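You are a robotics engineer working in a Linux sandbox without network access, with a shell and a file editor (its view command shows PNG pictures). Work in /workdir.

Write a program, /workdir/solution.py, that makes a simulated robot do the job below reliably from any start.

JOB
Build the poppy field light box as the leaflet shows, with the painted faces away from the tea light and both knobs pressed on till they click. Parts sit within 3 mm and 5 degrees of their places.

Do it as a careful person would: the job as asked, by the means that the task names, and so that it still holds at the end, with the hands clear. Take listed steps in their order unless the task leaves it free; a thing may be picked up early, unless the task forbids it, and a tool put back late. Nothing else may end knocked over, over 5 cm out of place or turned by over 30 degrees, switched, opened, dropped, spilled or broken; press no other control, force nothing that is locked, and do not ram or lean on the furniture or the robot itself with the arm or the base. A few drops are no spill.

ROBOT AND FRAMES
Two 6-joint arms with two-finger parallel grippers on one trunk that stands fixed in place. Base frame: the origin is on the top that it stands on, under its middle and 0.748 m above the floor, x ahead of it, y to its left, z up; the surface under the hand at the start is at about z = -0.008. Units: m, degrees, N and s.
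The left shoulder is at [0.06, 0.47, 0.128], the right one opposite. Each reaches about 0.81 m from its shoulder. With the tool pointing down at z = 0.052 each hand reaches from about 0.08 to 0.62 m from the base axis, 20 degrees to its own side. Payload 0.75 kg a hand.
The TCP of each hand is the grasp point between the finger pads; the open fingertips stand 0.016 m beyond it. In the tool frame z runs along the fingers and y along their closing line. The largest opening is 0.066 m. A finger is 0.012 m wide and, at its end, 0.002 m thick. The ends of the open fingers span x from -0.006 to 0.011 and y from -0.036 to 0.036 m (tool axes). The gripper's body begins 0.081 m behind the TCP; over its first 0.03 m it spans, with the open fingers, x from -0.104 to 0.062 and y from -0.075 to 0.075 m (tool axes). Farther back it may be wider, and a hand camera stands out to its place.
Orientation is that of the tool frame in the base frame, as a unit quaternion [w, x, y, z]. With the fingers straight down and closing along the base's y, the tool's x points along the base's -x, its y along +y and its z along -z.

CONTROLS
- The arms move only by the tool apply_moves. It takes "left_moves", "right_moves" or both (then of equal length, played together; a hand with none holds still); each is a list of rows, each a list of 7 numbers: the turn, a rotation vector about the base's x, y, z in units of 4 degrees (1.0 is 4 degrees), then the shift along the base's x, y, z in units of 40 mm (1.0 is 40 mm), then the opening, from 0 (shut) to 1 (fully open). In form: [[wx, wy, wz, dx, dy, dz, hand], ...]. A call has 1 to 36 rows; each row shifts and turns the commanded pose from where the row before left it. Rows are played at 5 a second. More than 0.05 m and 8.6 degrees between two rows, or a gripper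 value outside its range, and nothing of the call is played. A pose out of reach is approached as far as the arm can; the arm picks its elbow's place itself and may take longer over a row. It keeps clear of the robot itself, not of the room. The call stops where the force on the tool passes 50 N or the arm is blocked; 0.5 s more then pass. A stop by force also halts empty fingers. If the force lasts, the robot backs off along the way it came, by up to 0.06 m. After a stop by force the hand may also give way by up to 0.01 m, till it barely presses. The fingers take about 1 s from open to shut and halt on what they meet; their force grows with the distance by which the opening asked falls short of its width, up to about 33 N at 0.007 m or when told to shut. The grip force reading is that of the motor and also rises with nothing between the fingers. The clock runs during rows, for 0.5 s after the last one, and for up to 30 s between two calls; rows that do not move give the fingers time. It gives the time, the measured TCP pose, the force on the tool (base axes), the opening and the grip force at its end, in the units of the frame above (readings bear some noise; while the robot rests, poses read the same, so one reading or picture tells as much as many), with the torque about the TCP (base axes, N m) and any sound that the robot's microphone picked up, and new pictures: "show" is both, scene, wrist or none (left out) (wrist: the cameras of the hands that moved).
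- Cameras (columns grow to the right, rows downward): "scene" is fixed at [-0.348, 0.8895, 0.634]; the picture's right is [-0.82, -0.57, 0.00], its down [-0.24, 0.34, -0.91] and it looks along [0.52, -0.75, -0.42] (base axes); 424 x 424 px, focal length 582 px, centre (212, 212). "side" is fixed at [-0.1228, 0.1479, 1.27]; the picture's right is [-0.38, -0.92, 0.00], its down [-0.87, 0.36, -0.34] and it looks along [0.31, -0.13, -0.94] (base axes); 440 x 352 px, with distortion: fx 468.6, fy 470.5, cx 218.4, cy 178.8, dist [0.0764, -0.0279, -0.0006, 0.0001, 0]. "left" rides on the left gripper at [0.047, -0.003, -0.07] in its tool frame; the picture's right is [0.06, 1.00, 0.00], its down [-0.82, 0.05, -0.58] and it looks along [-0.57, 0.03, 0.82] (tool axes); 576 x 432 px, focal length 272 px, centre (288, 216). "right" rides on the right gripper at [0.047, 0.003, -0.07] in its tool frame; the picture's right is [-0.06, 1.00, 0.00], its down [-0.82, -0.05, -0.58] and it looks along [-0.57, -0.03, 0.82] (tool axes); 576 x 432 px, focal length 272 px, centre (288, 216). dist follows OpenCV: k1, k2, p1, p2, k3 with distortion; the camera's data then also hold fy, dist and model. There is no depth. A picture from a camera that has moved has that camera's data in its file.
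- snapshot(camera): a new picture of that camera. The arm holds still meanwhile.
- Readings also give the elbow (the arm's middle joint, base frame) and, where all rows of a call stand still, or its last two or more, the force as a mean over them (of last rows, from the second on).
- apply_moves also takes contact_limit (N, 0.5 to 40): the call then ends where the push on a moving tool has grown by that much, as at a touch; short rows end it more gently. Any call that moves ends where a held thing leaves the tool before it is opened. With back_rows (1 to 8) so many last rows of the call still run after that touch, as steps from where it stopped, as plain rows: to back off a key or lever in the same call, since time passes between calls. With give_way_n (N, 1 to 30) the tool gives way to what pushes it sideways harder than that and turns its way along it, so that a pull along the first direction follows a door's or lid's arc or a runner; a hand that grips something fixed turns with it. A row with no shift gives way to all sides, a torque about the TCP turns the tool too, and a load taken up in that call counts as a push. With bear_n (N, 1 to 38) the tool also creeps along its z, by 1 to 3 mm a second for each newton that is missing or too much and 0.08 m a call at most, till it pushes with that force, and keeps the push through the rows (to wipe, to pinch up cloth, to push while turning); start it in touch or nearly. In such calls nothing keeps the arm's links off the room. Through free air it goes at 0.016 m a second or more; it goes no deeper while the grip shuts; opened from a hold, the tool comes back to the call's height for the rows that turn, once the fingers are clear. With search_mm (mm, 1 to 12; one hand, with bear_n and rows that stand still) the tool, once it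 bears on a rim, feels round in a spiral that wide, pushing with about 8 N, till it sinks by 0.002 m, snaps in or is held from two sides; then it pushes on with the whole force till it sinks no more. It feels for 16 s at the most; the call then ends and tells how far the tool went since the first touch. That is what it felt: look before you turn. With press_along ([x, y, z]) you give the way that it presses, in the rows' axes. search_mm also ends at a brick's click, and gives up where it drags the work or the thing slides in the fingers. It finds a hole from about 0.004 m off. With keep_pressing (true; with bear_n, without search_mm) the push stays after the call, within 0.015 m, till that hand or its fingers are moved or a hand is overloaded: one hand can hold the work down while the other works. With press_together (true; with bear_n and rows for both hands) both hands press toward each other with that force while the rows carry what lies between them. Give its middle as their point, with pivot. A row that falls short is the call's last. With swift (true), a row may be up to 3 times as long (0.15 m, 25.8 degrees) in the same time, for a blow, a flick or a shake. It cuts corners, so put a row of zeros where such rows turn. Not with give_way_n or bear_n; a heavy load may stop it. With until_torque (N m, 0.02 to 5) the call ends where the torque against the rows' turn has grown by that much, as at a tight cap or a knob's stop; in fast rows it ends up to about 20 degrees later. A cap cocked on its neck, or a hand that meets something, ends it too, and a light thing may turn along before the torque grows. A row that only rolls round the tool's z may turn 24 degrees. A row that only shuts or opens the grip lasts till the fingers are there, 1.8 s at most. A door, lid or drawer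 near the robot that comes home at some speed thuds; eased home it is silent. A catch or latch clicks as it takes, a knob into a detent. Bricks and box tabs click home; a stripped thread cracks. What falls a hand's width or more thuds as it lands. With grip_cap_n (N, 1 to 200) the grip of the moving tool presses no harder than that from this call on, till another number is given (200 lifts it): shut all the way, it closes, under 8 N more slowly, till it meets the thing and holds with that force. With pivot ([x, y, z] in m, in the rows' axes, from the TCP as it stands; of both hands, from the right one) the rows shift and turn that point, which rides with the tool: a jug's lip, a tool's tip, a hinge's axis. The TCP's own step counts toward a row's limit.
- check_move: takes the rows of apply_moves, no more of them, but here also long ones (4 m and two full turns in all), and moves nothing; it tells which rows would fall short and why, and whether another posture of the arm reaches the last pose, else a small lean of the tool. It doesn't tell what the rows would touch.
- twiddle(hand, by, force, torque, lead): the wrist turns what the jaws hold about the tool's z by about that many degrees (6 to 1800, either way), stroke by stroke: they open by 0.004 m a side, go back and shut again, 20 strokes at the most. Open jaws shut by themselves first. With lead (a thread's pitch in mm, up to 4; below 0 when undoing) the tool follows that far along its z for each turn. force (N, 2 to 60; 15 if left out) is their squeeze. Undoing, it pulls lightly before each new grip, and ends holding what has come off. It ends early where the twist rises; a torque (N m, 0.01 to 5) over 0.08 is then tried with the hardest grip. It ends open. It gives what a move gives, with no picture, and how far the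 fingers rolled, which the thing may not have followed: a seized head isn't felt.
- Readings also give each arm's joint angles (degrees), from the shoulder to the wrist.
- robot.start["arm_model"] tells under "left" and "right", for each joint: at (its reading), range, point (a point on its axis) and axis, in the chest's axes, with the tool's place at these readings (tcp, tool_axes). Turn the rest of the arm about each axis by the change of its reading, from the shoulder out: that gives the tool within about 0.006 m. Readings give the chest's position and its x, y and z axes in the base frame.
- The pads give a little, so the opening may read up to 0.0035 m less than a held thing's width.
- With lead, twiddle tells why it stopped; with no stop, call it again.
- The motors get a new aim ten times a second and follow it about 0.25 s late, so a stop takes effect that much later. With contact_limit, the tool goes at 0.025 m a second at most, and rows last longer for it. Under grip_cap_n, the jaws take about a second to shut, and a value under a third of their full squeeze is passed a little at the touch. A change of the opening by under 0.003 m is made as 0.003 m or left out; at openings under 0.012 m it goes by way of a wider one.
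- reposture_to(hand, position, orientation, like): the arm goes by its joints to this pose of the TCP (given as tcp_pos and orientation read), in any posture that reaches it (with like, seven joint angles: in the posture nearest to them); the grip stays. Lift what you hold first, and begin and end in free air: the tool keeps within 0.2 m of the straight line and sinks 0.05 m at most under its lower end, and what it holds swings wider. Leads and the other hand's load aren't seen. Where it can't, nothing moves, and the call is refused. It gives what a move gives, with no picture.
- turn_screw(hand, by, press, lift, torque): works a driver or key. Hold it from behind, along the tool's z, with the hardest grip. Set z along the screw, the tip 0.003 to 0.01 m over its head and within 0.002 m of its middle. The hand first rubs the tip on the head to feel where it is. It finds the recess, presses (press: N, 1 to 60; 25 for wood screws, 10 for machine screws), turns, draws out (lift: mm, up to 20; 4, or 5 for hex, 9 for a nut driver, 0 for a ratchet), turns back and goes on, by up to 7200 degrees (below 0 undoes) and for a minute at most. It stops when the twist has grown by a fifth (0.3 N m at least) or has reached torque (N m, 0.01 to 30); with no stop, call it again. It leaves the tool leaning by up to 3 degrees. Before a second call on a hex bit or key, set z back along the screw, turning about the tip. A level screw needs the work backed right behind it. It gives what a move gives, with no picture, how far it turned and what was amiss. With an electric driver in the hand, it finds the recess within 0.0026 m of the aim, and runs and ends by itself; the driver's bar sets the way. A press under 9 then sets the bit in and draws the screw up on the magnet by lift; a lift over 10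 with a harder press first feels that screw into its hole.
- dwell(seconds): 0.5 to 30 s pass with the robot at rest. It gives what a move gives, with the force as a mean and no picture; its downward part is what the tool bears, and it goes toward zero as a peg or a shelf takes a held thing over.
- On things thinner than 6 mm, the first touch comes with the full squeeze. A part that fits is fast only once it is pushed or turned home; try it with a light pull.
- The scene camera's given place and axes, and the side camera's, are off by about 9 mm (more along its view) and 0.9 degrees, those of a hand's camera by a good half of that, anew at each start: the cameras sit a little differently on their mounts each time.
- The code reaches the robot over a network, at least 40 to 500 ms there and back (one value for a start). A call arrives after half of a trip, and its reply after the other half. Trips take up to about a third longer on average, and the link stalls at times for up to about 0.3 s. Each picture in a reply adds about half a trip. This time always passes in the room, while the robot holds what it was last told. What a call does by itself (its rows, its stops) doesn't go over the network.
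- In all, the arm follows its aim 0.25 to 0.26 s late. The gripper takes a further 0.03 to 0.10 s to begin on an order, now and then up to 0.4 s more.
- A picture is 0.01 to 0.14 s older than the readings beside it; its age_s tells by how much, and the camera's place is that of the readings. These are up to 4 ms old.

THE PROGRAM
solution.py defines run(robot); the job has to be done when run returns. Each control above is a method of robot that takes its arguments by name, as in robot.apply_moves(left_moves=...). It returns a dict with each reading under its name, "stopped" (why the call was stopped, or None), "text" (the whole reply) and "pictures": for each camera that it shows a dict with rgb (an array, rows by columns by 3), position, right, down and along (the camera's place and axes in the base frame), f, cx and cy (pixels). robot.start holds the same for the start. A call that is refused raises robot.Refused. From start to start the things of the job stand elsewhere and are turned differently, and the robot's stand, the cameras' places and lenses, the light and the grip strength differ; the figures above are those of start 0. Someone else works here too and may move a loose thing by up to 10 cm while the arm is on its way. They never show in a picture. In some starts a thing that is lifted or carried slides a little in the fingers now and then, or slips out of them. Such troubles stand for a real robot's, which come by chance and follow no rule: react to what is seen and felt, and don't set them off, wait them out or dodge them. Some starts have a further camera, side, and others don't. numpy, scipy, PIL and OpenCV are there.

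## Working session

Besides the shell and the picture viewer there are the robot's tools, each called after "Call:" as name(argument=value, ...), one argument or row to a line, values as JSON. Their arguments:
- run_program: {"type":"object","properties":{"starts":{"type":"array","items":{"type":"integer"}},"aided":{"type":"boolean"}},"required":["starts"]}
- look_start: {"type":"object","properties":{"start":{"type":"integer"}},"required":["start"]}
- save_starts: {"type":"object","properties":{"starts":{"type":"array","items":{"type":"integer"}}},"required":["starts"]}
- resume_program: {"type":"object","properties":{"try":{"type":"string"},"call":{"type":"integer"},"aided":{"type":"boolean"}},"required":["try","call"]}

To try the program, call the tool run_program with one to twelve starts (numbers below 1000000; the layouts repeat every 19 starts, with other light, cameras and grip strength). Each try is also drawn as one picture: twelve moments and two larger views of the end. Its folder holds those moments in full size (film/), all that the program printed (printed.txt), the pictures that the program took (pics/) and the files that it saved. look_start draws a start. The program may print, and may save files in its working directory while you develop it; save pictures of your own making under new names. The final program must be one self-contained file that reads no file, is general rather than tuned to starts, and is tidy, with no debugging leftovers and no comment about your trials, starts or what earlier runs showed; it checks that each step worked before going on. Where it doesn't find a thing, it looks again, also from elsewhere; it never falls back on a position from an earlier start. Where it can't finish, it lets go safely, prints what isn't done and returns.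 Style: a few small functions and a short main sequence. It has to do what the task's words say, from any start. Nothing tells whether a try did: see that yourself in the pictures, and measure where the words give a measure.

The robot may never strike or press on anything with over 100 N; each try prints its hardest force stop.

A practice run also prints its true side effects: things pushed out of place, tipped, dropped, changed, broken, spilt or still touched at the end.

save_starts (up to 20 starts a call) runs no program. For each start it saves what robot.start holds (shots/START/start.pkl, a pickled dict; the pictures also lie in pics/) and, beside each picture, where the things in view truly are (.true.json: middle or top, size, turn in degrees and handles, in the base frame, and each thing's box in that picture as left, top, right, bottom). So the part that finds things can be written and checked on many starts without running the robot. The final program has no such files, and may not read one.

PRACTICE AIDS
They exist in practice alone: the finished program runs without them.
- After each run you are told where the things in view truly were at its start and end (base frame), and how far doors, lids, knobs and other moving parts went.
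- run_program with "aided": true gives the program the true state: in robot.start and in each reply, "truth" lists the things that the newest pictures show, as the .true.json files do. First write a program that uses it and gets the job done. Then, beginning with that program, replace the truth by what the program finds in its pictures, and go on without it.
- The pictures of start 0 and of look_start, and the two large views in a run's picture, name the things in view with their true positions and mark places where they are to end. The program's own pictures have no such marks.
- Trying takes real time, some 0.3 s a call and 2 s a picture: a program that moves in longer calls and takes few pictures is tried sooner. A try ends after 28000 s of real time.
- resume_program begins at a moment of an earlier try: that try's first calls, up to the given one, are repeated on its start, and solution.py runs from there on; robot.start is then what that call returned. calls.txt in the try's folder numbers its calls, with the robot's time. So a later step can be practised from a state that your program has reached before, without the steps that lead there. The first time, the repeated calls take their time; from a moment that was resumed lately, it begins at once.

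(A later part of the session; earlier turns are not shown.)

Call:
run_program(
  starts=[49488,942489,243461,581358,585558,592247,227657,30545,123495,782303,784167,309191],
  aided=true,
)

```text
start 49488: the program ran to its end; ended at 1347 s after 481 calls; force stops 0; side effects: none; picture: runs/051_start49488/film.png
truly, at the start (base frame, m): grooved base middle [0.271, 0.036, 0.053], turned -95.0 degrees; green grass panel middle [0.243, 0.244, 0.046], turned -84.0 degrees; red poppy panel middle [0.136, 0.233, 0.046], turned -84.0 degrees; yellow wheat panel middle [0.279, 0.248, 0.046], turned -84.0 degrees; purple hill panel middle [0.208, 0.241, 0.046], turned -84.0 degrees; blue sky panel middle [0.172, 0.237, 0.046], turned -84.0 degrees; side wall middle [0.334, -0.118, 0.041], turned -84.0 degrees; side wall middle [0.339, -0.17, 0.041], turned -84.0 degrees; case roof middle [0.207, -0.214, 0.009], turned -84.0 degrees; electric tea light middle [0.378, -0.223, 0.015], turned 0.0 degrees; dark wooden knob middle [0.312, -0.231, 0.009], turned -84.0 degrees; dark wooden knob middle [0.304, -0.292, 0.006], turned -129.0 degrees; case parts board middle [0.275, -0.207, -0.002], turned -84.0 degrees; light box leaflet middle [0.495, 0.046, 0.123], turned -83.0 degrees; cut-out board middle [0.208, 0.241, -0.001], turned -84.0 degrees; napkin middle [0.393, -0.407, 0.018], its own corners [[0.4, -0.326, -0.008], [0.495, -0.446, -0.002], [0.369, -0.512, -0.01], [0.258, -0.376, -0.009]], 31% lying open
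truly, at the end (base frame, m): grooved base middle [0.271, 0.035, 0.053], turned -95.0 degrees; green grass panel middle [0.207, 0.041, 0.048], turned -95.0 degrees; red poppy panel middle [0.226, 0.038, 0.048], turned -95.0 degrees; yellow wheat panel middle [0.246, 0.038, 0.048], turned -95.0 degrees; purple hill panel middle [0.267, 0.036, 0.048], turned -95.0 degrees; blue sky panel middle [0.286, 0.034, 0.048], turned -95.0 degrees; side wall middle [0.252, 0.118, 0.055], turned -95.0 degrees; side wall middle [0.24, -0.042, 0.055], turned 85.0 degrees; case roof middle [0.247, 0.038, 0.111], turned 85.0 degrees; electric tea light middle [0.325, 0.032, 0.017], turned -115.0 degrees; dark wooden knob middle [0.253, 0.117, 0.119], turned 21.0 degrees; dark wooden knob middle [0.24, -0.042, 0.119], turned -29.0 degrees; napkin middle [0.393, -0.407, 0.018], its own corners [[0.4, -0.326, -0.008], [0.495, -0.446, -0.002], [0.369, -0.512, -0.01], [0.258, -0.376, -0.009]], 31% lying open; yellow t-shirt middle [0.278, 0.472, 0.012], its own corners (two of the hem, then the upper outer ends) [[0.256, 0.422, -0.008], [0.219, 0.479, -0.008], [0.244, 0.517, -0.009], [0.354, 0.401, -0.009]], the middle of its top edge [0.267, 0.5, 0.02], 29% lying open; case parts board middle [0.275, -0.207, -0.002], turned -84.0 degrees; cut-out board middle [0.208, 0.241, -0.001], turned -84.0 degrees
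RESULT te1.8 bl0.3 pu1.1 ye0.8 re0.9 gr0.8 si1.7 si1.3 ro1.2 kn1.0 kn1.4  clicks 2
calls 481 pics 119 sim 1346 real 1449 cpu 78

start 942489: the program ran to its end; ended at 1140 s after 428 calls; force stops 0; side effects: none; picture: runs/051_start942489/film.png
truly, at the start (base frame, m): grooved base middle [0.272, 0.019, 0.058], turned -173.0 degrees; green grass panel middle [0.287, 0.223, 0.051], turned -92.0 degrees; red poppy panel middle [0.179, 0.226, 0.051], turned -92.0 degrees; yellow wheat panel middle [0.323, 0.222, 0.051], turned -92.0 degrees; purple hill panel middle [0.251, 0.224, 0.051], turned -92.0 degrees; blue sky panel middle [0.215, 0.225, 0.051], turned -92.0 degrees; side wall middle [0.328, -0.148, 0.045], turned -92.0 degrees; side wall middle [0.327, -0.2, 0.045], turned -92.0 degrees; case roof middle [0.19, -0.226, 0.013], turned -92.0 degrees; electric tea light middle [0.324, -0.27, 0.019], turned 46.0 degrees; dark wooden knob middle [0.329, -0.326, 0.01], turned 21.0 degrees; dark wooden knob middle [0.266, -0.317, 0.01], turned -143.0 degrees; light box leaflet middle [0.511, 0.022, 0.127], turned -91.0 degrees; case parts board middle [0.258, -0.228, 0.003], turned -92.0 degrees; cut-out board middle [0.251, 0.224, 0.004], turned -92.0 degrees; napkin middle [0.348, -0.442, 0.022], its own corners [[0.367, -0.363, -0.003], [0.445, -0.494, 0.002], [0.311, -0.543, -0.005], [0.219, -0.393, -0.005]], 31% lying open
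truly, at the end (base frame, m): grooved base middle [0.272, 0.02, 0.058], turned -173.0 degrees; green grass panel middle [0.263, 0.084, 0.053], turned -173.0 degrees; red poppy panel middle [0.265, 0.064, 0.053], turned -173.0 degrees; yellow wheat panel middle [0.268, 0.044, 0.053], turned -173.0 degrees; purple hill panel middle [0.27, 0.024, 0.053], turned -173.0 degrees; blue sky panel middle [0.273, 0.005, 0.053], turned -173.0 degrees; side wall middle [0.348, 0.054, 0.059], turned 8.0 degrees; side wall middle [0.189, 0.035, 0.059], turned -173.0 degrees; case roof middle [0.268, 0.044, 0.116], turned 7.0 degrees; electric tea light middle [0.278, -0.034, 0.021], turned -127.0 degrees; dark wooden knob middle [0.348, 0.055, 0.123], turned -10.0 degrees; dark wooden knob middle [0.189, 0.034, 0.123], turned -55.0 degrees; napkin middle [0.348, -0.442, 0.022], its own corners [[0.367, -0.363, -0.003], [0.445, -0.494, 0.002], [0.311, -0.543, -0.005], [0.219, -0.393, -0.005]], 31% lying open; yellow t-shirt middle [0.351, 0.445, 0.017], its own corners (two of the hem, then the upper outer ends) [[0.322, 0.398, -0.004], [0.294, 0.459, -0.004], [0.323, 0.493, -0.004], [0.417, 0.364, -0.004]], the middle of its top edge [0.344, 0.474, 0.025], 29% lying open; cut-out board middle [0.251, 0.224, 0.004], turned -92.0 degrees; case parts board middle [0.258, -0.229, 0.003], turned -92.0 degrees
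RESULT te1.8 bl0.8 pu1.7 ye1.3 re1.7 gr1.2 si0.7 si0.6 ro1.3 kn0.6 kn1.2  clicks 2
calls 428 pics 120 sim 1139 real 1288 cpu 78

start 243461: the program ran to its end; ended at 1261 s after 505 calls; force stops 0; side effects: none; picture: runs/051_start243461/film.png
truly, at the start (base frame, m): grooved base middle [0.279, 0.036, 0.061], turned -101.0 degrees; green grass panel middle [0.32, 0.262, 0.054], turned -90.0 degrees; red poppy panel middle [0.212, 0.261, 0.054], turned -90.0 degrees; yellow wheat panel middle [0.356, 0.262, 0.054], turned -90.0 degrees; purple hill panel middle [0.284, 0.261, 0.054], turned -90.0 degrees; blue sky panel middle [0.248, 0.261, 0.054], turned -90.0 degrees; side wall middle [0.371, -0.121, 0.048], turned -89.0 degrees; side wall middle [0.371, -0.173, 0.048], turned -89.0 degrees; case roof middle [0.236, -0.204, 0.016], turned -89.0 degrees; electric tea light middle [0.376, -0.293, 0.022], turned -166.0 degrees; dark wooden knob middle [0.326, -0.209, 0.013], turned 110.0 degrees; dark wooden knob middle [0.327, -0.303, 0.013], turned -4.0 degrees; light box leaflet middle [0.546, 0.036, 0.131], turned -89.0 degrees; cut-out board middle [0.284, 0.261, 0.007], turned -90.0 degrees; case parts board middle [0.304, -0.203, 0.006], turned -89.0 degrees; napkin middle [0.402, -0.414, 0.025], its own corners [[0.417, -0.334, 0.0], [0.5, -0.462, 0.005], [0.368, -0.516, -0.002], [0.27, -0.37, -0.001]], 31% lying open
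truly, at the end (base frame, m): grooved base middle [0.278, 0.036, 0.061], turned -101.0 degrees; green grass panel middle [0.215, 0.048, 0.056], turned -101.0 degrees; red poppy panel middle [0.234, 0.044, 0.056], turned -101.0 degrees; yellow wheat panel middle [0.254, 0.04, 0.056], turned -101.0 degrees; purple hill panel middle [0.274, 0.037, 0.056], turned -101.0 degrees; blue sky panel middle [0.293, 0.033, 0.056], turned -101.0 degrees; side wall middle [0.268, 0.119, 0.062], turned 80.0 degrees; side wall middle [0.239, -0.038, 0.062], turned 79.0 degrees; case roof middle [0.255, 0.04, 0.119], turned -101.0 degrees; electric tea light middle [0.331, 0.026, 0.024], turned -48.0 degrees; dark wooden knob middle [0.269, 0.119, 0.126], turned -120.0 degrees; dark wooden knob middle [0.239, -0.038, 0.126], turned -83.0 degrees; napkin middle [0.402, -0.414, 0.025], its own corners [[0.417, -0.334, 0.0], [0.5, -0.462, 0.005], [0.368, -0.516, -0.002], [0.27, -0.37, -0.001]], 31% lying open; cut-out board middle [0.284, 0.261, 0.007], turned -90.0 degrees; yellow t-shirt middle [0.371, 0.472, 0.02], its own corners (two of the hem, then the upper outer ends) [[0.344, 0.425, -0.001], [0.313, 0.485, 0.0], [0.342, 0.52, -0.001], [0.44, 0.394, -0.001]], the middle of its top edge [0.363, 0.501, 0.028], 29% lying open; case parts board middle [0.304, -0.204, 0.006], turned -90.0 degrees
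RESULT te1.7 bl0.3 pu0.9 ye0.9 re0.6 gr0.9 si0.8 si0.9 ro1.7 kn0.4 kn0.8  clicks 2
calls 505 pics 136 sim 1261 real 1390 cpu 129

start 581358: the program ran to its end; ended at 1042 s after 452 calls; force stops 0; side effects: none; picture: runs/051_start581358/film.png
truly, at the start (base frame, m): grooved base middle [0.249, -0.006, 0.059], turned -108.0 degrees; green grass panel middle [0.401, 0.202, 0.053], turned -92.0 degrees; red poppy panel middle [0.293, 0.206, 0.053], turned -92.0 degrees; yellow wheat panel middle [0.437, 0.201, 0.053], turned -92.0 degrees; purple hill panel middle [0.365, 0.204, 0.053], turned -92.0 degrees; blue sky panel middle [0.329, 0.205, 0.053], turned -92.0 degrees; side wall middle [0.414, -0.178, 0.047], turned -95.0 degrees; side wall middle [0.409, -0.23, 0.047], turned -95.0 degrees; case roof middle [0.271, -0.248, 0.015], turned -95.0 degrees; electric tea light middle [0.422, -0.276, 0.021], turned 158.0 degrees; dark wooden knob middle [0.37, -0.285, 0.015], turned -95.0 degrees; dark wooden knob middle [0.385, -0.356, 0.012], turned -22.0 degrees; cut-out board middle [0.365, 0.204, 0.006], turned -92.0 degrees; case parts board middle [0.339, -0.254, 0.005], turned -95.0 degrees; light box leaflet middle [0.602, -0.038, 0.129], turned -95.0 degrees; yellow t-shirt middle [0.474, 0.412, 0.019], its own corners (two of the hem, then the upper outer ends) [[0.442, 0.367, -0.002], [0.418, 0.43, -0.002], [0.45, 0.462, -0.003], [0.534, 0.327, -0.002]], the middle of its top edge [0.469, 0.441, 0.026], 29% lying open
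truly, at the end (base frame, m): grooved base middle [0.25, -0.005, 0.059], turned -108.0 degrees; green grass panel middle [0.187, 0.015, 0.055], turned -108.0 degrees; red poppy panel middle [0.207, 0.009, 0.055], turned -108.0 degrees; yellow wheat panel middle [0.226, 0.002, 0.055], turned -108.0 degrees; blue sky panel middle [0.264, -0.01, 0.055], turned -108.0 degrees; side wall middle [0.251, 0.079, 0.061], turned -108.0 degrees; side wall middle [0.2, -0.074, 0.061], turned -108.0 degrees; case roof middle [0.226, 0.003, 0.118], turned -108.0 degrees; electric tea light middle [0.302, -0.022, 0.023], turned 70.0 degrees; dark wooden knob middle [0.251, 0.079, 0.125], turned 60.0 degrees; dark wooden knob middle [0.201, -0.073, 0.125], turned -78.0 degrees; case parts board middle [0.339, -0.254, 0.005], turned -95.0 degrees; yellow t-shirt middle [0.474, 0.412, 0.019], its own corners (two of the hem, then the upper outer ends) [[0.442, 0.367, -0.002], [0.418, 0.43, -0.002], [0.45, 0.462, -0.003], [0.534, 0.327, -0.002]], the middle of its top edge [0.469, 0.441, 0.026], 29% lying open; napkin middle [0.415, -0.473, 0.024], its own corners [[0.439, -0.396, -0.001], [0.508, -0.531, 0.004], [0.371, -0.572, -0.003], [0.289, -0.416, -0.003]], 30% lying open; cut-out board middle [0.365, 0.204, 0.006], turned -92.0 degrees; light box leaflet middle [0.602, -0.038, 0.129], turned -95.0 degrees
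RESULT te1.0 bl1.1 pu1.1 ye1.3 re1.0 gr1.6 si0.8 si1.8 ro1.1 kn1.0 kn1.2  clicks 2
calls 452 pics 117 sim 1042 real 1183 cpu 75

start 585558: the program ran to its end; ended at 1609 s after 662 calls; force stops 0; side effects: none; picture: runs/051_start585558/film.png
truly, at the start (base frame, m): grooved base middle [0.308, 0.006, 0.059], turned -84.0 degrees; green grass panel middle [0.344, 0.223, 0.052], turned -87.0 degrees; red poppy panel middle [0.236, 0.218, 0.052], turned -87.0 degrees; yellow wheat panel middle [0.38, 0.225, 0.052], turned -87.0 degrees; purple hill panel middle [0.308, 0.221, 0.052], turned -87.0 degrees; blue sky panel middle [0.272, 0.219, 0.052], turned -87.0 degrees; side wall middle [0.421, -0.139, 0.046], turned -84.0 degrees; side wall middle [0.426, -0.191, 0.046], turned -84.0 degrees; case roof middle [0.294, -0.234, 0.014], turned -84.0 degrees; electric tea light middle [0.474, -0.293, 0.02], turned -74.0 degrees; dark wooden knob middle [0.398, -0.252, 0.014], turned -84.0 degrees; dark wooden knob middle [0.403, -0.305, 0.014], turned -84.0 degrees; case parts board middle [0.361, -0.227, 0.004], turned -84.0 degrees; cut-out board middle [0.308, 0.221, 0.005], turned -87.0 degrees; light box leaflet middle [0.579, 0.061, 0.128], turned -85.0 degrees; napkin middle [0.478, -0.428, 0.023], its own corners [[0.486, -0.348, -0.002], [0.58, -0.468, 0.003], [0.453, -0.533, -0.004], [0.343, -0.396, -0.004]], 31% lying open
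truly, at the end (base frame, m): grooved base middle [0.307, 0.009, 0.059], turned -85.0 degrees; green grass panel middle [0.243, 0.003, 0.054], turned -85.0 degrees; red poppy panel middle [0.263, 0.006, 0.054], turned -85.0 degrees; yellow wheat panel middle [0.282, 0.008, 0.054], turned -85.0 degrees; purple hill panel middle [0.303, 0.008, 0.054], turned -85.0 degrees; blue sky panel middle [0.322, 0.01, 0.054], turned -85.0 degrees; side wall middle [0.276, 0.087, 0.06], turned -85.0 degrees; side wall middle [0.29, -0.073, 0.06], turned 95.0 degrees; case roof middle [0.282, 0.006, 0.117], turned -85.0 degrees; electric tea light middle [0.36, 0.014, 0.022], turned 103.0 degrees; dark wooden knob middle [0.29, -0.073, 0.124], turned 31.0 degrees; dark wooden knob middle [0.275, 0.087, 0.124], turned 29.0 degrees; yellow t-shirt middle [0.369, 0.452, 0.018], its own corners (two of the hem, then the upper outer ends) [[0.346, 0.402, -0.003], [0.31, 0.459, -0.003], [0.335, 0.497, -0.003], [0.444, 0.38, -0.003]], the middle of its top edge [0.359, 0.48, 0.026], 29% lying open; napkin middle [0.478, -0.428, 0.023], its own corners [[0.486, -0.348, -0.002], [0.58, -0.468, 0.003], [0.453, -0.533, -0.004], [0.343, -0.396, -0.004]], 31% lying open; cut-out board middle [0.308, 0.221, 0.005], turned -87.0 degrees; case parts board middle [0.359, -0.229, 0.004], turned -84.0 degrees
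RESULT te1.9 bl0.3 pu1.1 ye1.2 re1.2 gr0.8 si1.0 si1.0 ro0.8 kn0.5 kn0.9  clicks 2
calls 662 pics 156 sim 1608 real 1796 cpu 90

start 592247: the program ran to its end; ended at 1053 s after 420 calls; force stops 0; side effects: none; picture: runs/051_start592247/film.png
truly, at the start (base frame, m): grooved base middle [0.293, -0.039, 0.059], turned -95.0 degrees; green grass panel middle [0.342, 0.179, 0.053], turned -89.0 degrees; red poppy panel middle [0.234, 0.177, 0.053], turned -89.0 degrees; yellow wheat panel middle [0.378, 0.18, 0.053], turned -89.0 degrees; purple hill panel middle [0.306, 0.178, 0.053], turned -89.0 degrees; blue sky panel middle [0.27, 0.178, 0.053], turned -89.0 degrees; side wall middle [0.389, -0.191, 0.047], turned -89.0 degrees; side wall middle [0.39, -0.243, 0.047], turned -89.0 degrees; case roof middle [0.254, -0.275, 0.015], turned -89.0 degrees; electric tea light middle [0.417, -0.327, 0.021], turned -89.0 degrees; dark wooden knob middle [0.356, -0.301, 0.015], turned -89.0 degrees; dark wooden knob middle [0.355, -0.36, 0.012], turned -110.0 degrees; cut-out board middle [0.306, 0.178, 0.006], turned -89.0 degrees; case parts board middle [0.322, -0.274, 0.005], turned -89.0 degrees; light box leaflet middle [0.563, -0.033, 0.129], turned -89.0 degrees; napkin middle [0.421, -0.484, 0.024], its own corners [[0.436, -0.404, -0.001], [0.52, -0.532, 0.004], [0.388, -0.587, -0.003], [0.29, -0.44, -0.003]], 31% lying open
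truly, at the end (base frame, m): grooved base middle [0.293, -0.039, 0.059], turned -96.0 degrees; green grass panel middle [0.228, -0.032, 0.055], turned -96.0 degrees; red poppy panel middle [0.248, -0.034, 0.055], turned -96.0 degrees; yellow wheat panel middle [0.268, -0.037, 0.055], turned -96.0 degrees; purple hill panel middle [0.288, -0.038, 0.055], turned -96.0 degrees; side wall middle [0.276, 0.044, 0.061], turned -96.0 degrees; side wall middle [0.26, -0.116, 0.061], turned -96.0 degrees; case roof middle [0.268, -0.036, 0.118], turned 84.0 degrees; electric tea light middle [0.347, -0.044, 0.023], turned -62.0 degrees; dark wooden knob middle [0.276, 0.043, 0.125], turned -26.0 degrees; dark wooden knob middle [0.26, -0.116, 0.125], turned -35.0 degrees; yellow t-shirt middle [0.387, 0.402, 0.019], its own corners (two of the hem, then the upper outer ends) [[0.36, 0.354, -0.002], [0.329, 0.414, -0.002], [0.357, 0.45, -0.003], [0.455, 0.325, -0.002]], the middle of its top edge [0.379, 0.431, 0.026], 29% lying open; case parts board middle [0.322, -0.274, 0.005], turned -89.0 degrees; napkin middle [0.421, -0.484, 0.024], its own corners [[0.436, -0.404, -0.001], [0.52, -0.532, 0.004], [0.388, -0.587, -0.003], [0.29, -0.44, -0.003]], 31% lying open; cut-out board middle [0.306, 0.178, 0.006], turned -89.0 degrees; light box leaflet middle [0.563, -0.033, 0.129], turned -89.0 degrees
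RESULT te1.0 bl1.2 pu1.1 ye1.2 re1.1 gr1.1 si1.2 si0.8 ro1.1 kn1.1 kn1.0  clicks 2
calls 420 pics 111 sim 1052 real 1169 cpu 65

start 227657: the program ran to its end; ended at 1238 s after 489 calls; force stops 0; side effects: none; picture: runs/051_start227657/film.png
truly, at the start (base frame, m): grooved base middle [0.291, 0.004, 0.059], turned -3.0 degrees; green grass panel middle [0.273, 0.228, 0.052], turned -96.0 degrees; red poppy panel middle [0.166, 0.24, 0.052], turned -96.0 degrees; yellow wheat panel middle [0.309, 0.224, 0.052], turned -96.0 degrees; purple hill panel middle [0.237, 0.232, 0.052], turned -96.0 degrees; blue sky panel middle [0.201, 0.236, 0.052], turned -96.0 degrees; side wall middle [0.346, -0.136, 0.046], turned -87.0 degrees; side wall middle [0.349, -0.188, 0.046], turned -87.0 degrees; case roof middle [0.215, -0.226, 0.014], turned -87.0 degrees; electric tea light middle [0.393, -0.304, 0.02], turned 162.0 degrees; dark wooden knob middle [0.319, -0.248, 0.014], turned -87.0 degrees; dark wooden knob middle [0.322, -0.302, 0.014], turned -87.0 degrees; case parts board middle [0.283, -0.222, 0.004], turned -87.0 degrees; light box leaflet middle [0.514, 0.028, 0.129], turned -87.0 degrees; cut-out board middle [0.237, 0.232, 0.005], turned -96.0 degrees; napkin middle [0.391, -0.428, 0.023], its own corners [[0.402, -0.348, -0.002], [0.491, -0.471, 0.003], [0.362, -0.532, -0.004], [0.257, -0.39, -0.003]], 31% lying open
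truly, at the end (base frame, m): grooved base middle [0.291, 0.004, 0.059], turned -3.0 degrees; green grass panel middle [0.288, -0.061, 0.054], turned -3.0 degrees; red poppy panel middle [0.289, -0.041, 0.054], turned -3.0 degrees; yellow wheat panel middle [0.29, -0.021, 0.054], turned -3.0 degrees; purple hill panel middle [0.291, -0.001, 0.054], turned -3.0 degrees; blue sky panel middle [0.293, 0.019, 0.054], turned -3.0 degrees; side wall middle [0.21, -0.017, 0.06], turned 177.0 degrees; side wall middle [0.37, -0.026, 0.06], turned 177.0 degrees; case roof middle [0.29, -0.02, 0.117], turned 177.0 degrees; electric tea light middle [0.295, 0.057, 0.022], turned -60.0 degrees; dark wooden knob middle [0.21, -0.017, 0.124], turned -167.0 degrees; dark wooden knob middle [0.37, -0.025, 0.124], turned 9.0 degrees; napkin middle [0.391, -0.428, 0.023], its own corners [[0.402, -0.348, -0.002], [0.491, -0.471, 0.003], [0.362, -0.532, -0.004], [0.257, -0.39, -0.003]], 31% lying open; yellow t-shirt middle [0.319, 0.456, 0.018], its own corners (two of the hem, then the upper outer ends) [[0.295, 0.407, -0.003], [0.261, 0.466, -0.002], [0.288, 0.503, -0.003], [0.391, 0.382, -0.003]], the middle of its top edge [0.31, 0.485, 0.026], 29% lying open; case parts board middle [0.283, -0.223, 0.004], turned -87.0 degrees; cut-out board middle [0.237, 0.232, 0.005], turned -96.0 degrees
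RESULT te2.2 bl1.2 pu0.3 ye0.3 re0.4 gr0.4 si0.4 si1.0 ro1.0 kn0.3 kn0.4  clicks 2
calls 489 pics 115 sim 1237 real 1358 cpu 75

start 30545: the program ran to its end; ended at 1218 s after 489 calls; force stops 0; side effects: none; picture: runs/051_start30545/film.png
truly, at the start (base frame, m): grooved base middle [0.271, 0.036, 0.053], turned -95.0 degrees; green grass panel middle [0.243, 0.245, 0.046], turned -84.0 degrees; red poppy panel middle [0.136, 0.233, 0.046], turned -84.0 degrees; yellow wheat panel middle [0.279, 0.248, 0.046], turned -84.0 degrees; purple hill panel middle [0.207, 0.241, 0.046], turned -84.0 degrees; blue sky panel middle [0.172, 0.237, 0.046], turned -84.0 degrees; side wall middle [0.334, -0.118, 0.041], turned -84.0 degrees; side wall middle [0.339, -0.17, 0.041], turned -84.0 degrees; case roof middle [0.207, -0.214, 0.009], turned -84.0 degrees; electric tea light middle [0.378, -0.223, 0.015], turned 0.0 degrees; dark wooden knob middle [0.312, -0.231, 0.009], turned -84.0 degrees; dark wooden knob middle [0.304, -0.292, 0.006], turned -129.0 degrees; light box leaflet middle [0.495, 0.046, 0.123], turned -83.0 degrees; case parts board middle [0.275, -0.207, -0.002], turned -84.0 degrees; cut-out board middle [0.207, 0.241, -0.001], turned -84.0 degrees; napkin middle [0.393, -0.407, 0.018], its own corners [[0.4, -0.326, -0.008], [0.495, -0.446, -0.002], [0.369, -0.512, -0.01], [0.258, -0.375, -0.009]], 31% lying open
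truly, at the end (base frame, m): grooved base middle [0.271, 0.033, 0.053], turned -94.0 degrees; green grass panel middle [0.206, 0.038, 0.048], turned -94.0 degrees; blue sky panel middle [0.286, 0.033, 0.048], turned -94.0 degrees; side wall middle [0.251, 0.115, 0.055], turned 86.0 degrees; side wall middle [0.24, -0.045, 0.055], turned 86.0 degrees; case roof middle [0.246, 0.034, 0.111], turned 86.0 degrees; electric tea light middle [0.324, 0.029, 0.017], turned -55.0 degrees; dark wooden knob middle [0.252, 0.115, 0.119], turned 64.0 degrees; dark wooden knob middle [0.24, -0.045, 0.119], turned -33.0 degrees; napkin middle [0.393, -0.407, 0.018], its own corners [[0.4, -0.326, -0.008], [0.495, -0.446, -0.002], [0.369, -0.512, -0.01], [0.258, -0.375, -0.009]], 31% lying open; yellow t-shirt middle [0.278, 0.473, 0.012], its own corners (two of the hem, then the upper outer ends) [[0.255, 0.422, -0.008], [0.219, 0.479, -0.008], [0.244, 0.517, -0.009], [0.353, 0.401, -0.009]], the middle of its top edge [0.267, 0.501, 0.02], 29% lying open; case parts board middle [0.275, -0.207, -0.002], turned -84.0 degrees; cut-out board middle [0.208, 0.241, -0.001], turned -84.0 degrees; light box leaflet middle [0.495, 0.046, 0.123], turned -83.0 degrees
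RESULT te1.1 bl1.0 pu0.7 ye0.3 re0.9 gr0.5 si1.1 si0.9 ro0.7 kn1.2 kn1.1  clicks 2
calls 489 pics 123 sim 1217 real 1377 cpu 78

start 123495: the program ran to its end; ended at 1311 s after 529 calls; force stops 0; side effects: none; picture: runs/051_start123495/film.png
truly, at the start (base frame, m): grooved base middle [0.278, 0.036, 0.061], turned -101.0 degrees; green grass panel middle [0.32, 0.262, 0.054], turned -90.0 degrees; red poppy panel middle [0.212, 0.261, 0.054], turned -90.0 degrees; yellow wheat panel middle [0.356, 0.262, 0.054], turned -90.0 degrees; purple hill panel middle [0.284, 0.262, 0.054], turned -90.0 degrees; blue sky panel middle [0.248, 0.261, 0.054], turned -90.0 degrees; side wall middle [0.371, -0.121, 0.048], turned -89.0 degrees; side wall middle [0.371, -0.173, 0.048], turned -89.0 degrees; case roof middle [0.236, -0.204, 0.016], turned -89.0 degrees; electric tea light middle [0.376, -0.293, 0.022], turned -166.0 degrees; dark wooden knob middle [0.327, -0.209, 0.013], turned 110.0 degrees; dark wooden knob middle [0.327, -0.303, 0.013], turned -4.0 degrees; case parts board middle [0.304, -0.203, 0.006], turned -89.0 degrees; light box leaflet middle [0.546, 0.036, 0.131], turned -89.0 degrees; cut-out board middle [0.284, 0.262, 0.007], turned -90.0 degrees; napkin middle [0.402, -0.414, 0.025], its own corners [[0.417, -0.334, 0.0], [0.501, -0.462, 0.005], [0.368, -0.516, -0.002], [0.271, -0.37, -0.001]], 31% lying open
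truly, at the end (base frame, m): grooved base middle [0.279, 0.037, 0.061], turned -101.0 degrees; green grass panel middle [0.215, 0.049, 0.056], turned -101.0 degrees; red poppy panel middle [0.235, 0.046, 0.056], turned -101.0 degrees; yellow wheat panel middle [0.254, 0.043, 0.056], turned -101.0 degrees; blue sky panel middle [0.293, 0.034, 0.056], turned -101.0 degrees; side wall middle [0.269, 0.12, 0.062], turned 80.0 degrees; side wall middle [0.24, -0.037, 0.062], turned -101.0 degrees; case roof middle [0.255, 0.042, 0.119], turned -101.0 degrees; electric tea light middle [0.332, 0.027, 0.024], turned 99.0 degrees; dark wooden knob middle [0.269, 0.121, 0.126], turned -114.0 degrees; dark wooden knob middle [0.239, -0.037, 0.126], turned -80.0 degrees; napkin middle [0.402, -0.414, 0.025], its own corners [[0.417, -0.334, 0.0], [0.501, -0.462, 0.005], [0.368, -0.516, -0.002], [0.27, -0.369, -0.001]], 30% lying open; cut-out board middle [0.283, 0.262, 0.007], turned -89.0 degrees; yellow t-shirt middle [0.371, 0.473, 0.02], its own corners (two of the hem, then the upper outer ends) [[0.344, 0.425, -0.001], [0.313, 0.485, 0.0], [0.341, 0.52, -0.001], [0.439, 0.395, -0.001]], the middle of its top edge [0.363, 0.502, 0.028], 29% lying open; case parts board middle [0.302, -0.202, 0.006], turned -90.0 degrees; light box leaflet middle [0.546, 0.036, 0.131], turned -89.0 degrees
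RESULT te1.7 bl0.7 pu1.0 ye1.3 re0.4 gr0.4 si0.8 si0.9 ro0.6 kn1.0 kn0.3  clicks 2
calls 529 pics 127 sim 1310 real 1477 cpu 85

start 782303: the program ran to its end; ended at 1186 s after 483 calls; force stops 0; side effects: none; picture: runs/051_start782303/film.png
truly, at the start (base frame, m): grooved base middle [0.308, 0.006, 0.059], turned -84.0 degrees; green grass panel middle [0.344, 0.223, 0.052], turned -87.0 degrees; red poppy panel middle [0.236, 0.218, 0.052], turned -87.0 degrees; yellow wheat panel middle [0.379, 0.225, 0.052], turned -87.0 degrees; purple hill panel middle [0.308, 0.221, 0.052], turned -87.0 degrees; blue sky panel middle [0.272, 0.22, 0.052], turned -87.0 degrees; side wall middle [0.421, -0.139, 0.046], turned -84.0 degrees; side wall middle [0.426, -0.191, 0.046], turned -84.0 degrees; case roof middle [0.294, -0.234, 0.014], turned -84.0 degrees; electric tea light middle [0.475, -0.292, 0.02], turned -74.0 degrees; dark wooden knob middle [0.398, -0.252, 0.014], turned -84.0 degrees; dark wooden knob middle [0.403, -0.305, 0.014], turned -84.0 degrees; cut-out board middle [0.308, 0.221, 0.005], turned -87.0 degrees; light box leaflet middle [0.579, 0.061, 0.128], turned -85.0 degrees; case parts board middle [0.361, -0.227, 0.004], turned -84.0 degrees; yellow t-shirt middle [0.369, 0.452, 0.018], its own corners (two of the hem, then the upper outer ends) [[0.346, 0.402, -0.003], [0.31, 0.459, -0.003], [0.335, 0.497, -0.003], [0.444, 0.38, -0.003]], the middle of its top edge [0.358, 0.48, 0.026], 29% lying open
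truly, at the end (base frame, m): grooved base middle [0.307, 0.003, 0.059], turned -84.0 degrees; green grass panel middle [0.243, -0.004, 0.054], turned -84.0 degrees; red poppy panel middle [0.262, -0.001, 0.054], turned -84.0 degrees; yellow wheat panel middle [0.283, 0.0, 0.054], turned -84.0 degrees; purple hill panel middle [0.302, 0.003, 0.054], turned -84.0 degrees; blue sky panel middle [0.322, 0.005, 0.054], turned -84.0 degrees; side wall middle [0.274, 0.08, 0.06], turned -84.0 degrees; side wall middle [0.292, -0.08, 0.06], turned 96.0 degrees; case roof middle [0.282, 0.001, 0.117], turned 96.0 degrees; electric tea light middle [0.362, 0.009, 0.022], turned 102.0 degrees; dark wooden knob middle [0.274, 0.08, 0.124], turned -168.0 degrees; dark wooden knob middle [0.291, -0.079, 0.124], turned 128.0 degrees; yellow t-shirt middle [0.369, 0.452, 0.018], its own corners (two of the hem, then the upper outer ends) [[0.346, 0.402, -0.003], [0.31, 0.459, -0.003], [0.335, 0.497, -0.003], [0.444, 0.38, -0.003]], the middle of its top edge [0.358, 0.48, 0.026], 29% lying open; napkin middle [0.478, -0.428, 0.023], its own corners [[0.486, -0.348, -0.002], [0.58, -0.468, 0.003], [0.453, -0.533, -0.004], [0.343, -0.396, -0.004]], 31% lying open; case parts board middle [0.361, -0.228, 0.004], turned -84.0 degrees; cut-out board middle [0.308, 0.221, 0.005], turned -87.0 degrees
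RESULT te2.1 bl0.4 pu0.5 ye0.9 re0.7 gr0.7 si0.3 si1.7 ro0.6 kn0.2 kn0.5  clicks 2
calls 483 pics 118 sim 1185 real 1352 cpu 79

start 784167: the program ran to its end; ended at 1133 s after 445 calls; force stops 0; side effects: none; picture: runs/051_start784167/film.png
truly, at the start (base frame, m): grooved base middle [0.291, 0.004, 0.059], turned -3.0 degrees; green grass panel middle [0.273, 0.228, 0.052], turned -96.0 degrees; red poppy panel middle [0.166, 0.24, 0.052], turned -96.0 degrees; yellow wheat panel middle [0.309, 0.224, 0.052], turned -96.0 degrees; purple hill panel middle [0.237, 0.232, 0.052], turned -96.0 degrees; blue sky panel middle [0.201, 0.236, 0.052], turned -96.0 degrees; side wall middle [0.346, -0.136, 0.046], turned -87.0 degrees; side wall middle [0.349, -0.188, 0.046], turned -87.0 degrees; case roof middle [0.215, -0.226, 0.014], turned -87.0 degrees; electric tea light middle [0.393, -0.304, 0.02], turned 162.0 degrees; dark wooden knob middle [0.319, -0.248, 0.014], turned -87.0 degrees; dark wooden knob middle [0.322, -0.302, 0.014], turned -87.0 degrees; case parts board middle [0.283, -0.222, 0.004], turned -87.0 degrees; light box leaflet middle [0.514, 0.028, 0.129], turned -87.0 degrees; napkin middle [0.391, -0.428, 0.023], its own corners [[0.402, -0.348, -0.002], [0.491, -0.471, 0.003], [0.362, -0.532, -0.004], [0.257, -0.39, -0.003]], 31% lying open; cut-out board middle [0.237, 0.232, 0.005], turned -96.0 degrees
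truly, at the end (base frame, m): grooved base middle [0.292, 0.005, 0.059], turned -3.0 degrees; green grass panel middle [0.287, -0.06, 0.054], turned -3.0 degrees; red poppy panel middle [0.29, -0.04, 0.054], turned -3.0 degrees; yellow wheat panel middle [0.29, -0.021, 0.054], turned -3.0 degrees; purple hill panel middle [0.292, -0.001, 0.054], turned -3.0 degrees; blue sky panel middle [0.292, 0.019, 0.054], turned -3.0 degrees; side wall middle [0.211, -0.016, 0.06], turned 177.0 degrees; side wall middle [0.37, -0.025, 0.06], turned -4.0 degrees; case roof middle [0.289, -0.02, 0.117], turned -3.0 degrees; electric tea light middle [0.295, 0.058, 0.022], turned -98.0 degrees; dark wooden knob middle [0.21, -0.016, 0.124], turned -28.0 degrees; dark wooden knob middle [0.37, -0.025, 0.124], turned 50.0 degrees; napkin middle [0.391, -0.428, 0.023], its own corners [[0.402, -0.348, -0.002], [0.491, -0.471, 0.003], [0.362, -0.532, -0.004], [0.257, -0.39, -0.003]], 31% lying open; yellow t-shirt middle [0.319, 0.456, 0.018], its own corners (two of the hem, then the upper outer ends) [[0.295, 0.407, -0.003], [0.261, 0.466, -0.002], [0.288, 0.503, -0.003], [0.391, 0.382, -0.003]], the middle of its top edge [0.31, 0.485, 0.026], 29% lying open; case parts board middle [0.283, -0.222, 0.004], turned -87.0 degrees; cut-out board middle [0.239, 0.234, 0.005], turned -96.0 degrees
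RESULT te1.9 bl1.3 pu1.0 ye1.2 re0.4 gr1.6 si0.4 si1.1 ro1.7 kn0.8 kn1.0  clicks 2
calls 445 pics 115 sim 1132 real 1285 cpu 73

start 309191: the program ran to its end; ended at 1134 s after 484 calls; force stops 0; side effects: none; picture: runs/051_start309191/film.png
truly, at the start (base frame, m): grooved base middle [0.184, 0.004, 0.055], turned -167.0 degrees; green grass panel middle [0.294, 0.211, 0.048], turned -95.0 degrees; red poppy panel middle [0.186, 0.22, 0.048], turned -95.0 degrees; yellow wheat panel middle [0.33, 0.208, 0.048], turned -95.0 degrees; purple hill panel middle [0.258, 0.214, 0.048], turned -95.0 degrees; blue sky panel middle [0.222, 0.217, 0.048], turned -95.0 degrees; side wall middle [0.31, -0.164, 0.042], turned -95.0 degrees; side wall middle [0.306, -0.216, 0.042], turned -95.0 degrees; case roof middle [0.168, -0.235, 0.01], turned -95.0 degrees; electric tea light middle [0.338, -0.289, 0.016], turned 30.0 degrees; dark wooden knob middle [0.266, -0.289, 0.007], turned 160.0 degrees; dark wooden knob middle [0.26, -0.25, 0.007], turned 112.0 degrees; case parts board middle [0.236, -0.24, 0.0], turned -95.0 degrees; light box leaflet middle [0.499, -0.025, 0.124], turned -95.0 degrees; cut-out board middle [0.258, 0.214, 0.001], turned -95.0 degrees; napkin middle [0.314, -0.459, 0.019], its own corners [[0.337, -0.381, -0.006], [0.407, -0.516, -0.001], [0.271, -0.558, -0.008], [0.187, -0.403, -0.007]], 31% lying open
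truly, at the end (base frame, m): grooved base middle [0.173, 0.005, 0.055], turned -165.0 degrees; green grass panel middle [0.157, 0.068, 0.05], turned -165.0 degrees; red poppy panel middle [0.161, 0.049, 0.05], turned -166.0 degrees; yellow wheat panel middle [0.166, 0.029, 0.05], turned -166.0 degrees; blue sky panel middle [0.176, -0.009, 0.05], turned -165.0 degrees; side wall middle [0.244, 0.049, 0.056], turned 15.0 degrees; side wall middle [0.09, 0.01, 0.056], turned -166.0 degrees; case roof middle [0.167, 0.029, 0.113], turned 15.0 degrees; electric tea light middle [0.186, -0.047, 0.018], turned 124.0 degrees; dark wooden knob middle [0.244, 0.05, 0.12], turned -37.0 degrees; dark wooden knob middle [0.089, 0.009, 0.12], turned -47.0 degrees; yellow t-shirt middle [0.366, 0.426, 0.014], its own corners (two of the hem, then the upper outer ends) [[0.335, 0.381, -0.007], [0.31, 0.444, -0.007], [0.341, 0.476, -0.007], [0.427, 0.342, -0.007]], the middle of its top edge [0.361, 0.456, 0.022], 29% lying open; napkin middle [0.314, -0.459, 0.019], its own corners [[0.337, -0.381, -0.006], [0.407, -0.516, -0.001], [0.271, -0.558, -0.008], [0.187, -0.403, -0.007]], 31% lying open; cut-out board middle [0.258, 0.214, 0.001], turned -95.0 degrees; case parts board middle [0.236, -0.24, 0.0], turned -95.0 degrees; light box leaflet middle [0.499, -0.025, 0.124], turned -95.0 degrees
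RESULT te1.9 bl1.0 pu1.3 ye0.5 re0.6 gr0.9 si0.9 si1.7 ro0.5 kn0.2 kn0.6  clicks 2
calls 484 pics 125 sim 1134 real 1260 cpu 71
```

```bash
cd /workdir/runs; grep "TROUBLE\|RETRY" 051*/dev.txt | cut -c10-130; echo; grep -n "grooved\|^PLAN\|TOUCH\|PRESS" 051_start309191/dev.txt | cut -c1-120
```

```text
123495/dev.txt:  TROUBLE 48 the tea light has moved
123495/dev.txt: RETRY
123495/dev.txt: RETRY
123495/dev.txt: RETRY
30545/dev.txt: RETRY
30545/dev.txt: RETRY
309191/dev.txt: RETRY
309191/dev.txt: RETRY
309191/dev.txt: RETRY
309191/dev.txt:  TROUBLE 229 the green panel does not go in
309191/dev.txt: RETRY
309191/dev.txt:  TROUBLE 397 the knob has moved
49488/dev.txt: RETRY
585558/dev.txt: RETRY
585558/dev.txt: RETRY
585558/dev.txt: RETRY
585558/dev.txt:  TROUBLE 305 the side wall does not go in
585558/dev.txt: RETRY
585558/dev.txt: RETRY
585558/dev.txt: RETRY
585558/dev.txt:  TROUBLE 370 the side wall does not go in
585558/dev.txt: RETRY
585558/dev.txt: RETRY
585558/dev.txt: RETRY
585558/dev.txt:  TROUBLE 433 the side wall does not go in
585558/dev.txt:  TROUBLE 534 the roof has moved
782303/dev.txt: RETRY
782303/dev.txt: RETRY
782303/dev.txt: RETRY
782303/dev.txt:  TROUBLE 195 the yellow panel does not go in
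942489/dev.txt:  TROUBLE 379 the knob has moved

85:PLAN c46 tea light right tilt 0/0 base [ 0. 54.  9.]
129:PLAN c72 blue panel left tilt 10/10 base [ 0. 15.  8.]
159:  MOVED c97 grooved base [-2.  1.  0.] at [182.   5.  55.] yaw -167.0 tilt 0
172:PLAN c102 purple panel left tilt 0/0 base [ 0. -5.  8.]
213:PLAN c128 yellow panel left tilt 0/0 base [  0. -25.   8.]
258:PLAN c156 red panel left tilt 10/10 base [  0. -45.   8.]
301:PLAN c184 green panel left tilt 0/0 base [  0. -65.   8.]
347:  MOVED c218 grooved base [-3.  1.  0.] at [179.   6.  55.] yaw -166.0 tilt 0
377:PLAN c231 green panel left tilt 3/0 base [  0. -65.   8.]
406:  MOVED c252 grooved base [-3.  0.  0.] at [176.   6.  55.] yaw -165.0 tilt 0
437:PLAN c265 side wall right tilt 20/20 base [-80. -25.  20.]
496:  MOVED c298 grooved base [-3. -1.  0.] at [173.   5.  55.] yaw -165.0 tilt 0
509:PLAN c299 side wall right tilt 10/10 base [ 80. -25.  20.]
586: TOUCH blue panel
603: TOUCH purple panel
614:PLAN c367 roof right tilt 10/10 base [  0. -25. 108.]
661:PLAN c393 knob right tilt 10/10 base [-80. -25. 116.]
669:PLAN c398 knob right tilt 33/50 base [-80. -25. 116.]
714: TOUCH knob
716: PRESS 8 True
725:PLAN c437 knob right tilt 33/50 base [ 80. -25. 116.]
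769: TOUCH knob
771: PRESS 10 True
```

```bash
cd /workdir/runs; awk '/^STEP 6/,/^STEP 7/' 051_start585558/dev.txt | grep -v "  ev\|settle" | cut -c1-110 | head -90
```

```text
STEP 6 c233 side wall
PLAN c233 side wall right tilt 50/50 base [-80. -25.  20.]
  travel c234 left [ 25.  -5.  86.  -0. 100.   0.] err [ 0.4 -0.3  0.7 -0.2 -0.2  0.4]
  travel c236 right [ 64.   6. 117. -62.  47. 104.] err [-0.3 -0.3  0.3  0.3  0.1 -0.3]
 squeeze c241 0 -> 13.3 F 32.4
  travel c245 right [ 85.  40.  40. -48.  87.  79.] err [ 0.2  0.1 -0.2 -0.2  0.   0.4]
  travel c246 left [  26.   14.  106.   56.   78. -123.] err [ 0.1 -0.2  0.4  0.5 -0.1  0. ]
 measure c247 in base [-80.7 -26.  155.7] in tool [59.  -0.2 72.1]
 BIAS wall 0 -0.1 0.7 0.3
 lower c247 z155.1 err [-1.   0.7  0.6] [-0.1  0.3  0.2]
 lower c248 z132.0 err [-1.1 -0.5 -1.9] [-0.2  0.2  0.2]
 measure c250 in base [-79.4 -25.8 130.2] in tool [58.7 -0.1 72.5]
 BIAS wall 1 -0.5 0.6 -0.2
 lower c252 z130.0 err [0.3 0.3 1.3] [0.1 0.  0.1]
 lower c253 z122.0 err [ 0.8  0.  -0.3] [-0.  -0.2 -0.1]
 lower c254 z117.0 err [ 0.4 -0.8 -1. ] [-0.2 -0.  -0.2]
 measure c255 in base [-79.1 -24.7 116. ] in tool [58.8 -0.1 72.5]
 BIAS wall 0 -0.6 -0.6 0.0
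 OFFSET c255 side wall aside 1.0 above -1.0
 lower c256 z95.0 err [ 0.7 -0.1 -0. ] [ 0.  -0.1 -0.1]
 lower c258 z70.0 err [-0.5 -0.1  0.8] [0.1 0.1 0.2]
 lower c259 z50.0 err [-0.  -0.6 -1.7] [ 0.  -0.   0.1]
 lower c260 z34.0 err [ 0.3 -0.   1. ] [-0.2 -0.2 -0.1]
 measure c261 in base [-80.4 -24.5  35.1] in tool [58.7  0.1 72.4]
 BIAS wall 0 -0.4 0.5 -0.1
 OFFSET c261 side wall aside 0.7 above 1.3
 lower c264 z26.0 err [0.8 0.7 4.3] [-0.  -1.   0.8]
 NUDGE 3 False
 RETRY
 lower c265 z132.0 err [1.7 1.4 0.6] [-0.2 -0.9  0.4]
 measure c267 in base [-81.6 -23.5 132.5] in tool [58.9  0.8 72.3]
 BIAS wall 1 0.6 -0.0 -0.5
 lower c268 z130.0 err [-0.1  0.2  0.2] [ 0.  0. -0.]
 lower c269 z122.0 err [-0.3 -0.1 -2.2] [-0.1  0.1 -0. ]
 lower c270 z117.0 err [-0.3  1.   0. ] [0.  0.1 0.2]
 measure c271 in base [-80.6 -25.2 117. ] in tool [58.9  0.7 72.4]
 BIAS wall 0 -0.2 -0.1 -0.0
 OFFSET c271 side wall aside 0.9 above 0.3
 lower c273 z95.0 err [-0.3  0.5 -0.1] [ 0.1  0.2 -0.1]
 lower c274 z70.0 err [0.7 0.  0.1] [-0.1  0.2 -0.3]
 lower c275 z50.0 err [-0.2 -0.2  0.6] [-0.1 -0.2 -0.1]
 lower c276 z34.0 err [-0.1 -0.7 -1.2] [-0.2 -0.2  0.3]
 measure c277 in base [-79.4 -25.4  32.9] in tool [59.   0.7 72.1]
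 BIAS wall 0 -0.4 0.3 0.1
 OFFSET c277 side wall aside 1.0 above -0.9
 lower c280 z26.0 err [0.8 0.5 5. ] [ 0.1 -1.   0.8]
 NUDGE 3 False
 RETRY
 lower c281 z132.0 err [1.  0.  0.7] [-0.1 -0.8  0.5]
 measure c283 in base [-80.6 -24.  132.4] in tool [59.2  0.7 72.2]
 BIAS wall 1 -0.6 -0.7 -0.4
 lower c288 z130.0 err [-0.1  0.8  1.6] [ 0.  -0.1  0.1]
 lower c289 z122.0 err [-0.5 -0.1 -1.1] [0.  0.  0.1]
 lower c290 z117.0 err [ 0.3  0.3 -0.6] [ 0.  -0.1  0. ]
 measure c291 in base [-80.3 -24.9 115.3] in tool [60.   0.7 72.5]
 BIAS wall 0 -0.6 -0.1 -0.3
 OFFSET c291 side wall aside 0.4 above -1.6
 lower c292 z95.0 err [ 0.8  0.3 -0.6] [-0.3 -0.1  0.2]
 lower c295 z70.0 err [-0.3  0.5 -0.4] [0.1 0.  0. ]
 lower c296 z50.0 err [ 0.  -0.3  0.5] [ 0.1 -0.1  0. ]
 lower c300 z34.0 err [-0.8 -0.5  0.8] [0.  0.1 0.1]
 measure c301 in base [-79.6 -25.4  36. ] in tool [59.6  0.7 72.1]
 BIAS wall 0 -0.6 -0.7 0.0
 OFFSET c301 side wall aside 0.6 above 2.1
 lower c304 z26.0 err [0.7 0.5 4.4] [ 0.1 -0.7  0.2]
 NUDGE 3 False
 RETRY
  TROUBLE 305 the side wall does not go in
 squeeze c306 0 -> 13.1 F 33.0
PLAN c307 side wall right tilt 51/50 base [-80. -25.  20.]
  travel c308 right [ 86.  40.  41. -49.  87.  79.] err [ 0.   0.1 -0.1 -0.2 -0.   0.6]
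  travel c309 left [  30.   18.  101.   48.   76. -122.] err [-0.  -0.1  0.3  0.2  0.   0.2]
  MOVED c310 grooved base [0. 2. 0.] at [308.   6.  59.] yaw -84.0 tilt 0
  MOVED c310 green grass pa [-1.  2.  0.] at [243.  -1.  54.] yaw -84.0 tilt 0
  MOVED c310 purple hill pa [-1.  2.  0.] at [303.   5.  54.] yaw -84.0 tilt 0
  MOVED c310 electric tea l [0. 2. 0.] at [361.  11.  22.] yaw 103.0 tilt 0
 measure c310 in base [-80.7 -24.5 155.9] in tool [59.5  0.2 71.4]
 BIAS wall 0 -0.8 -0.5 -0.9
 lower c310 z155.1 err [0.5 0.7 0.8] [0.7 0.1 0.1]
 lower c311 z132.0 err [-0.3  1.3  2.7] [ 0.5 -0.1 -0.1]
 measure c313 in base [-81.6 -25.1 134.6] in tool [59.5  0.6 71.8]
 BIAS wall 1 -0.0 -0.7 -0.6
 lower c314 z130.0 err [-0.6 -0.1 -0.2] [-0.3  0.1 -0. ]
 lower c315 z122.0 err [-0.4  0.2 -0.6] [-0.1 -0.   0.3]
 lower c316 z117.0 err [-0.3  0.4 -5.3] [-0.1  0.   0.4]
 measure c317 in base [-80.3 -25.4 111.5] in tool [59.7  0.6 71.8]
 BIAS wall 0 -0.6 -0.7 -0.5
 OFFSET c317 side wall aside 0.8 above -5.4
 lower c319 z95.0 err [0.5 0.3 1.9] [ 0.2 -0.2 -0.4]
 lower c320 z70.0 err [0.2 0.1 1.5] [ 0.2 -0.1 -0.1]
```

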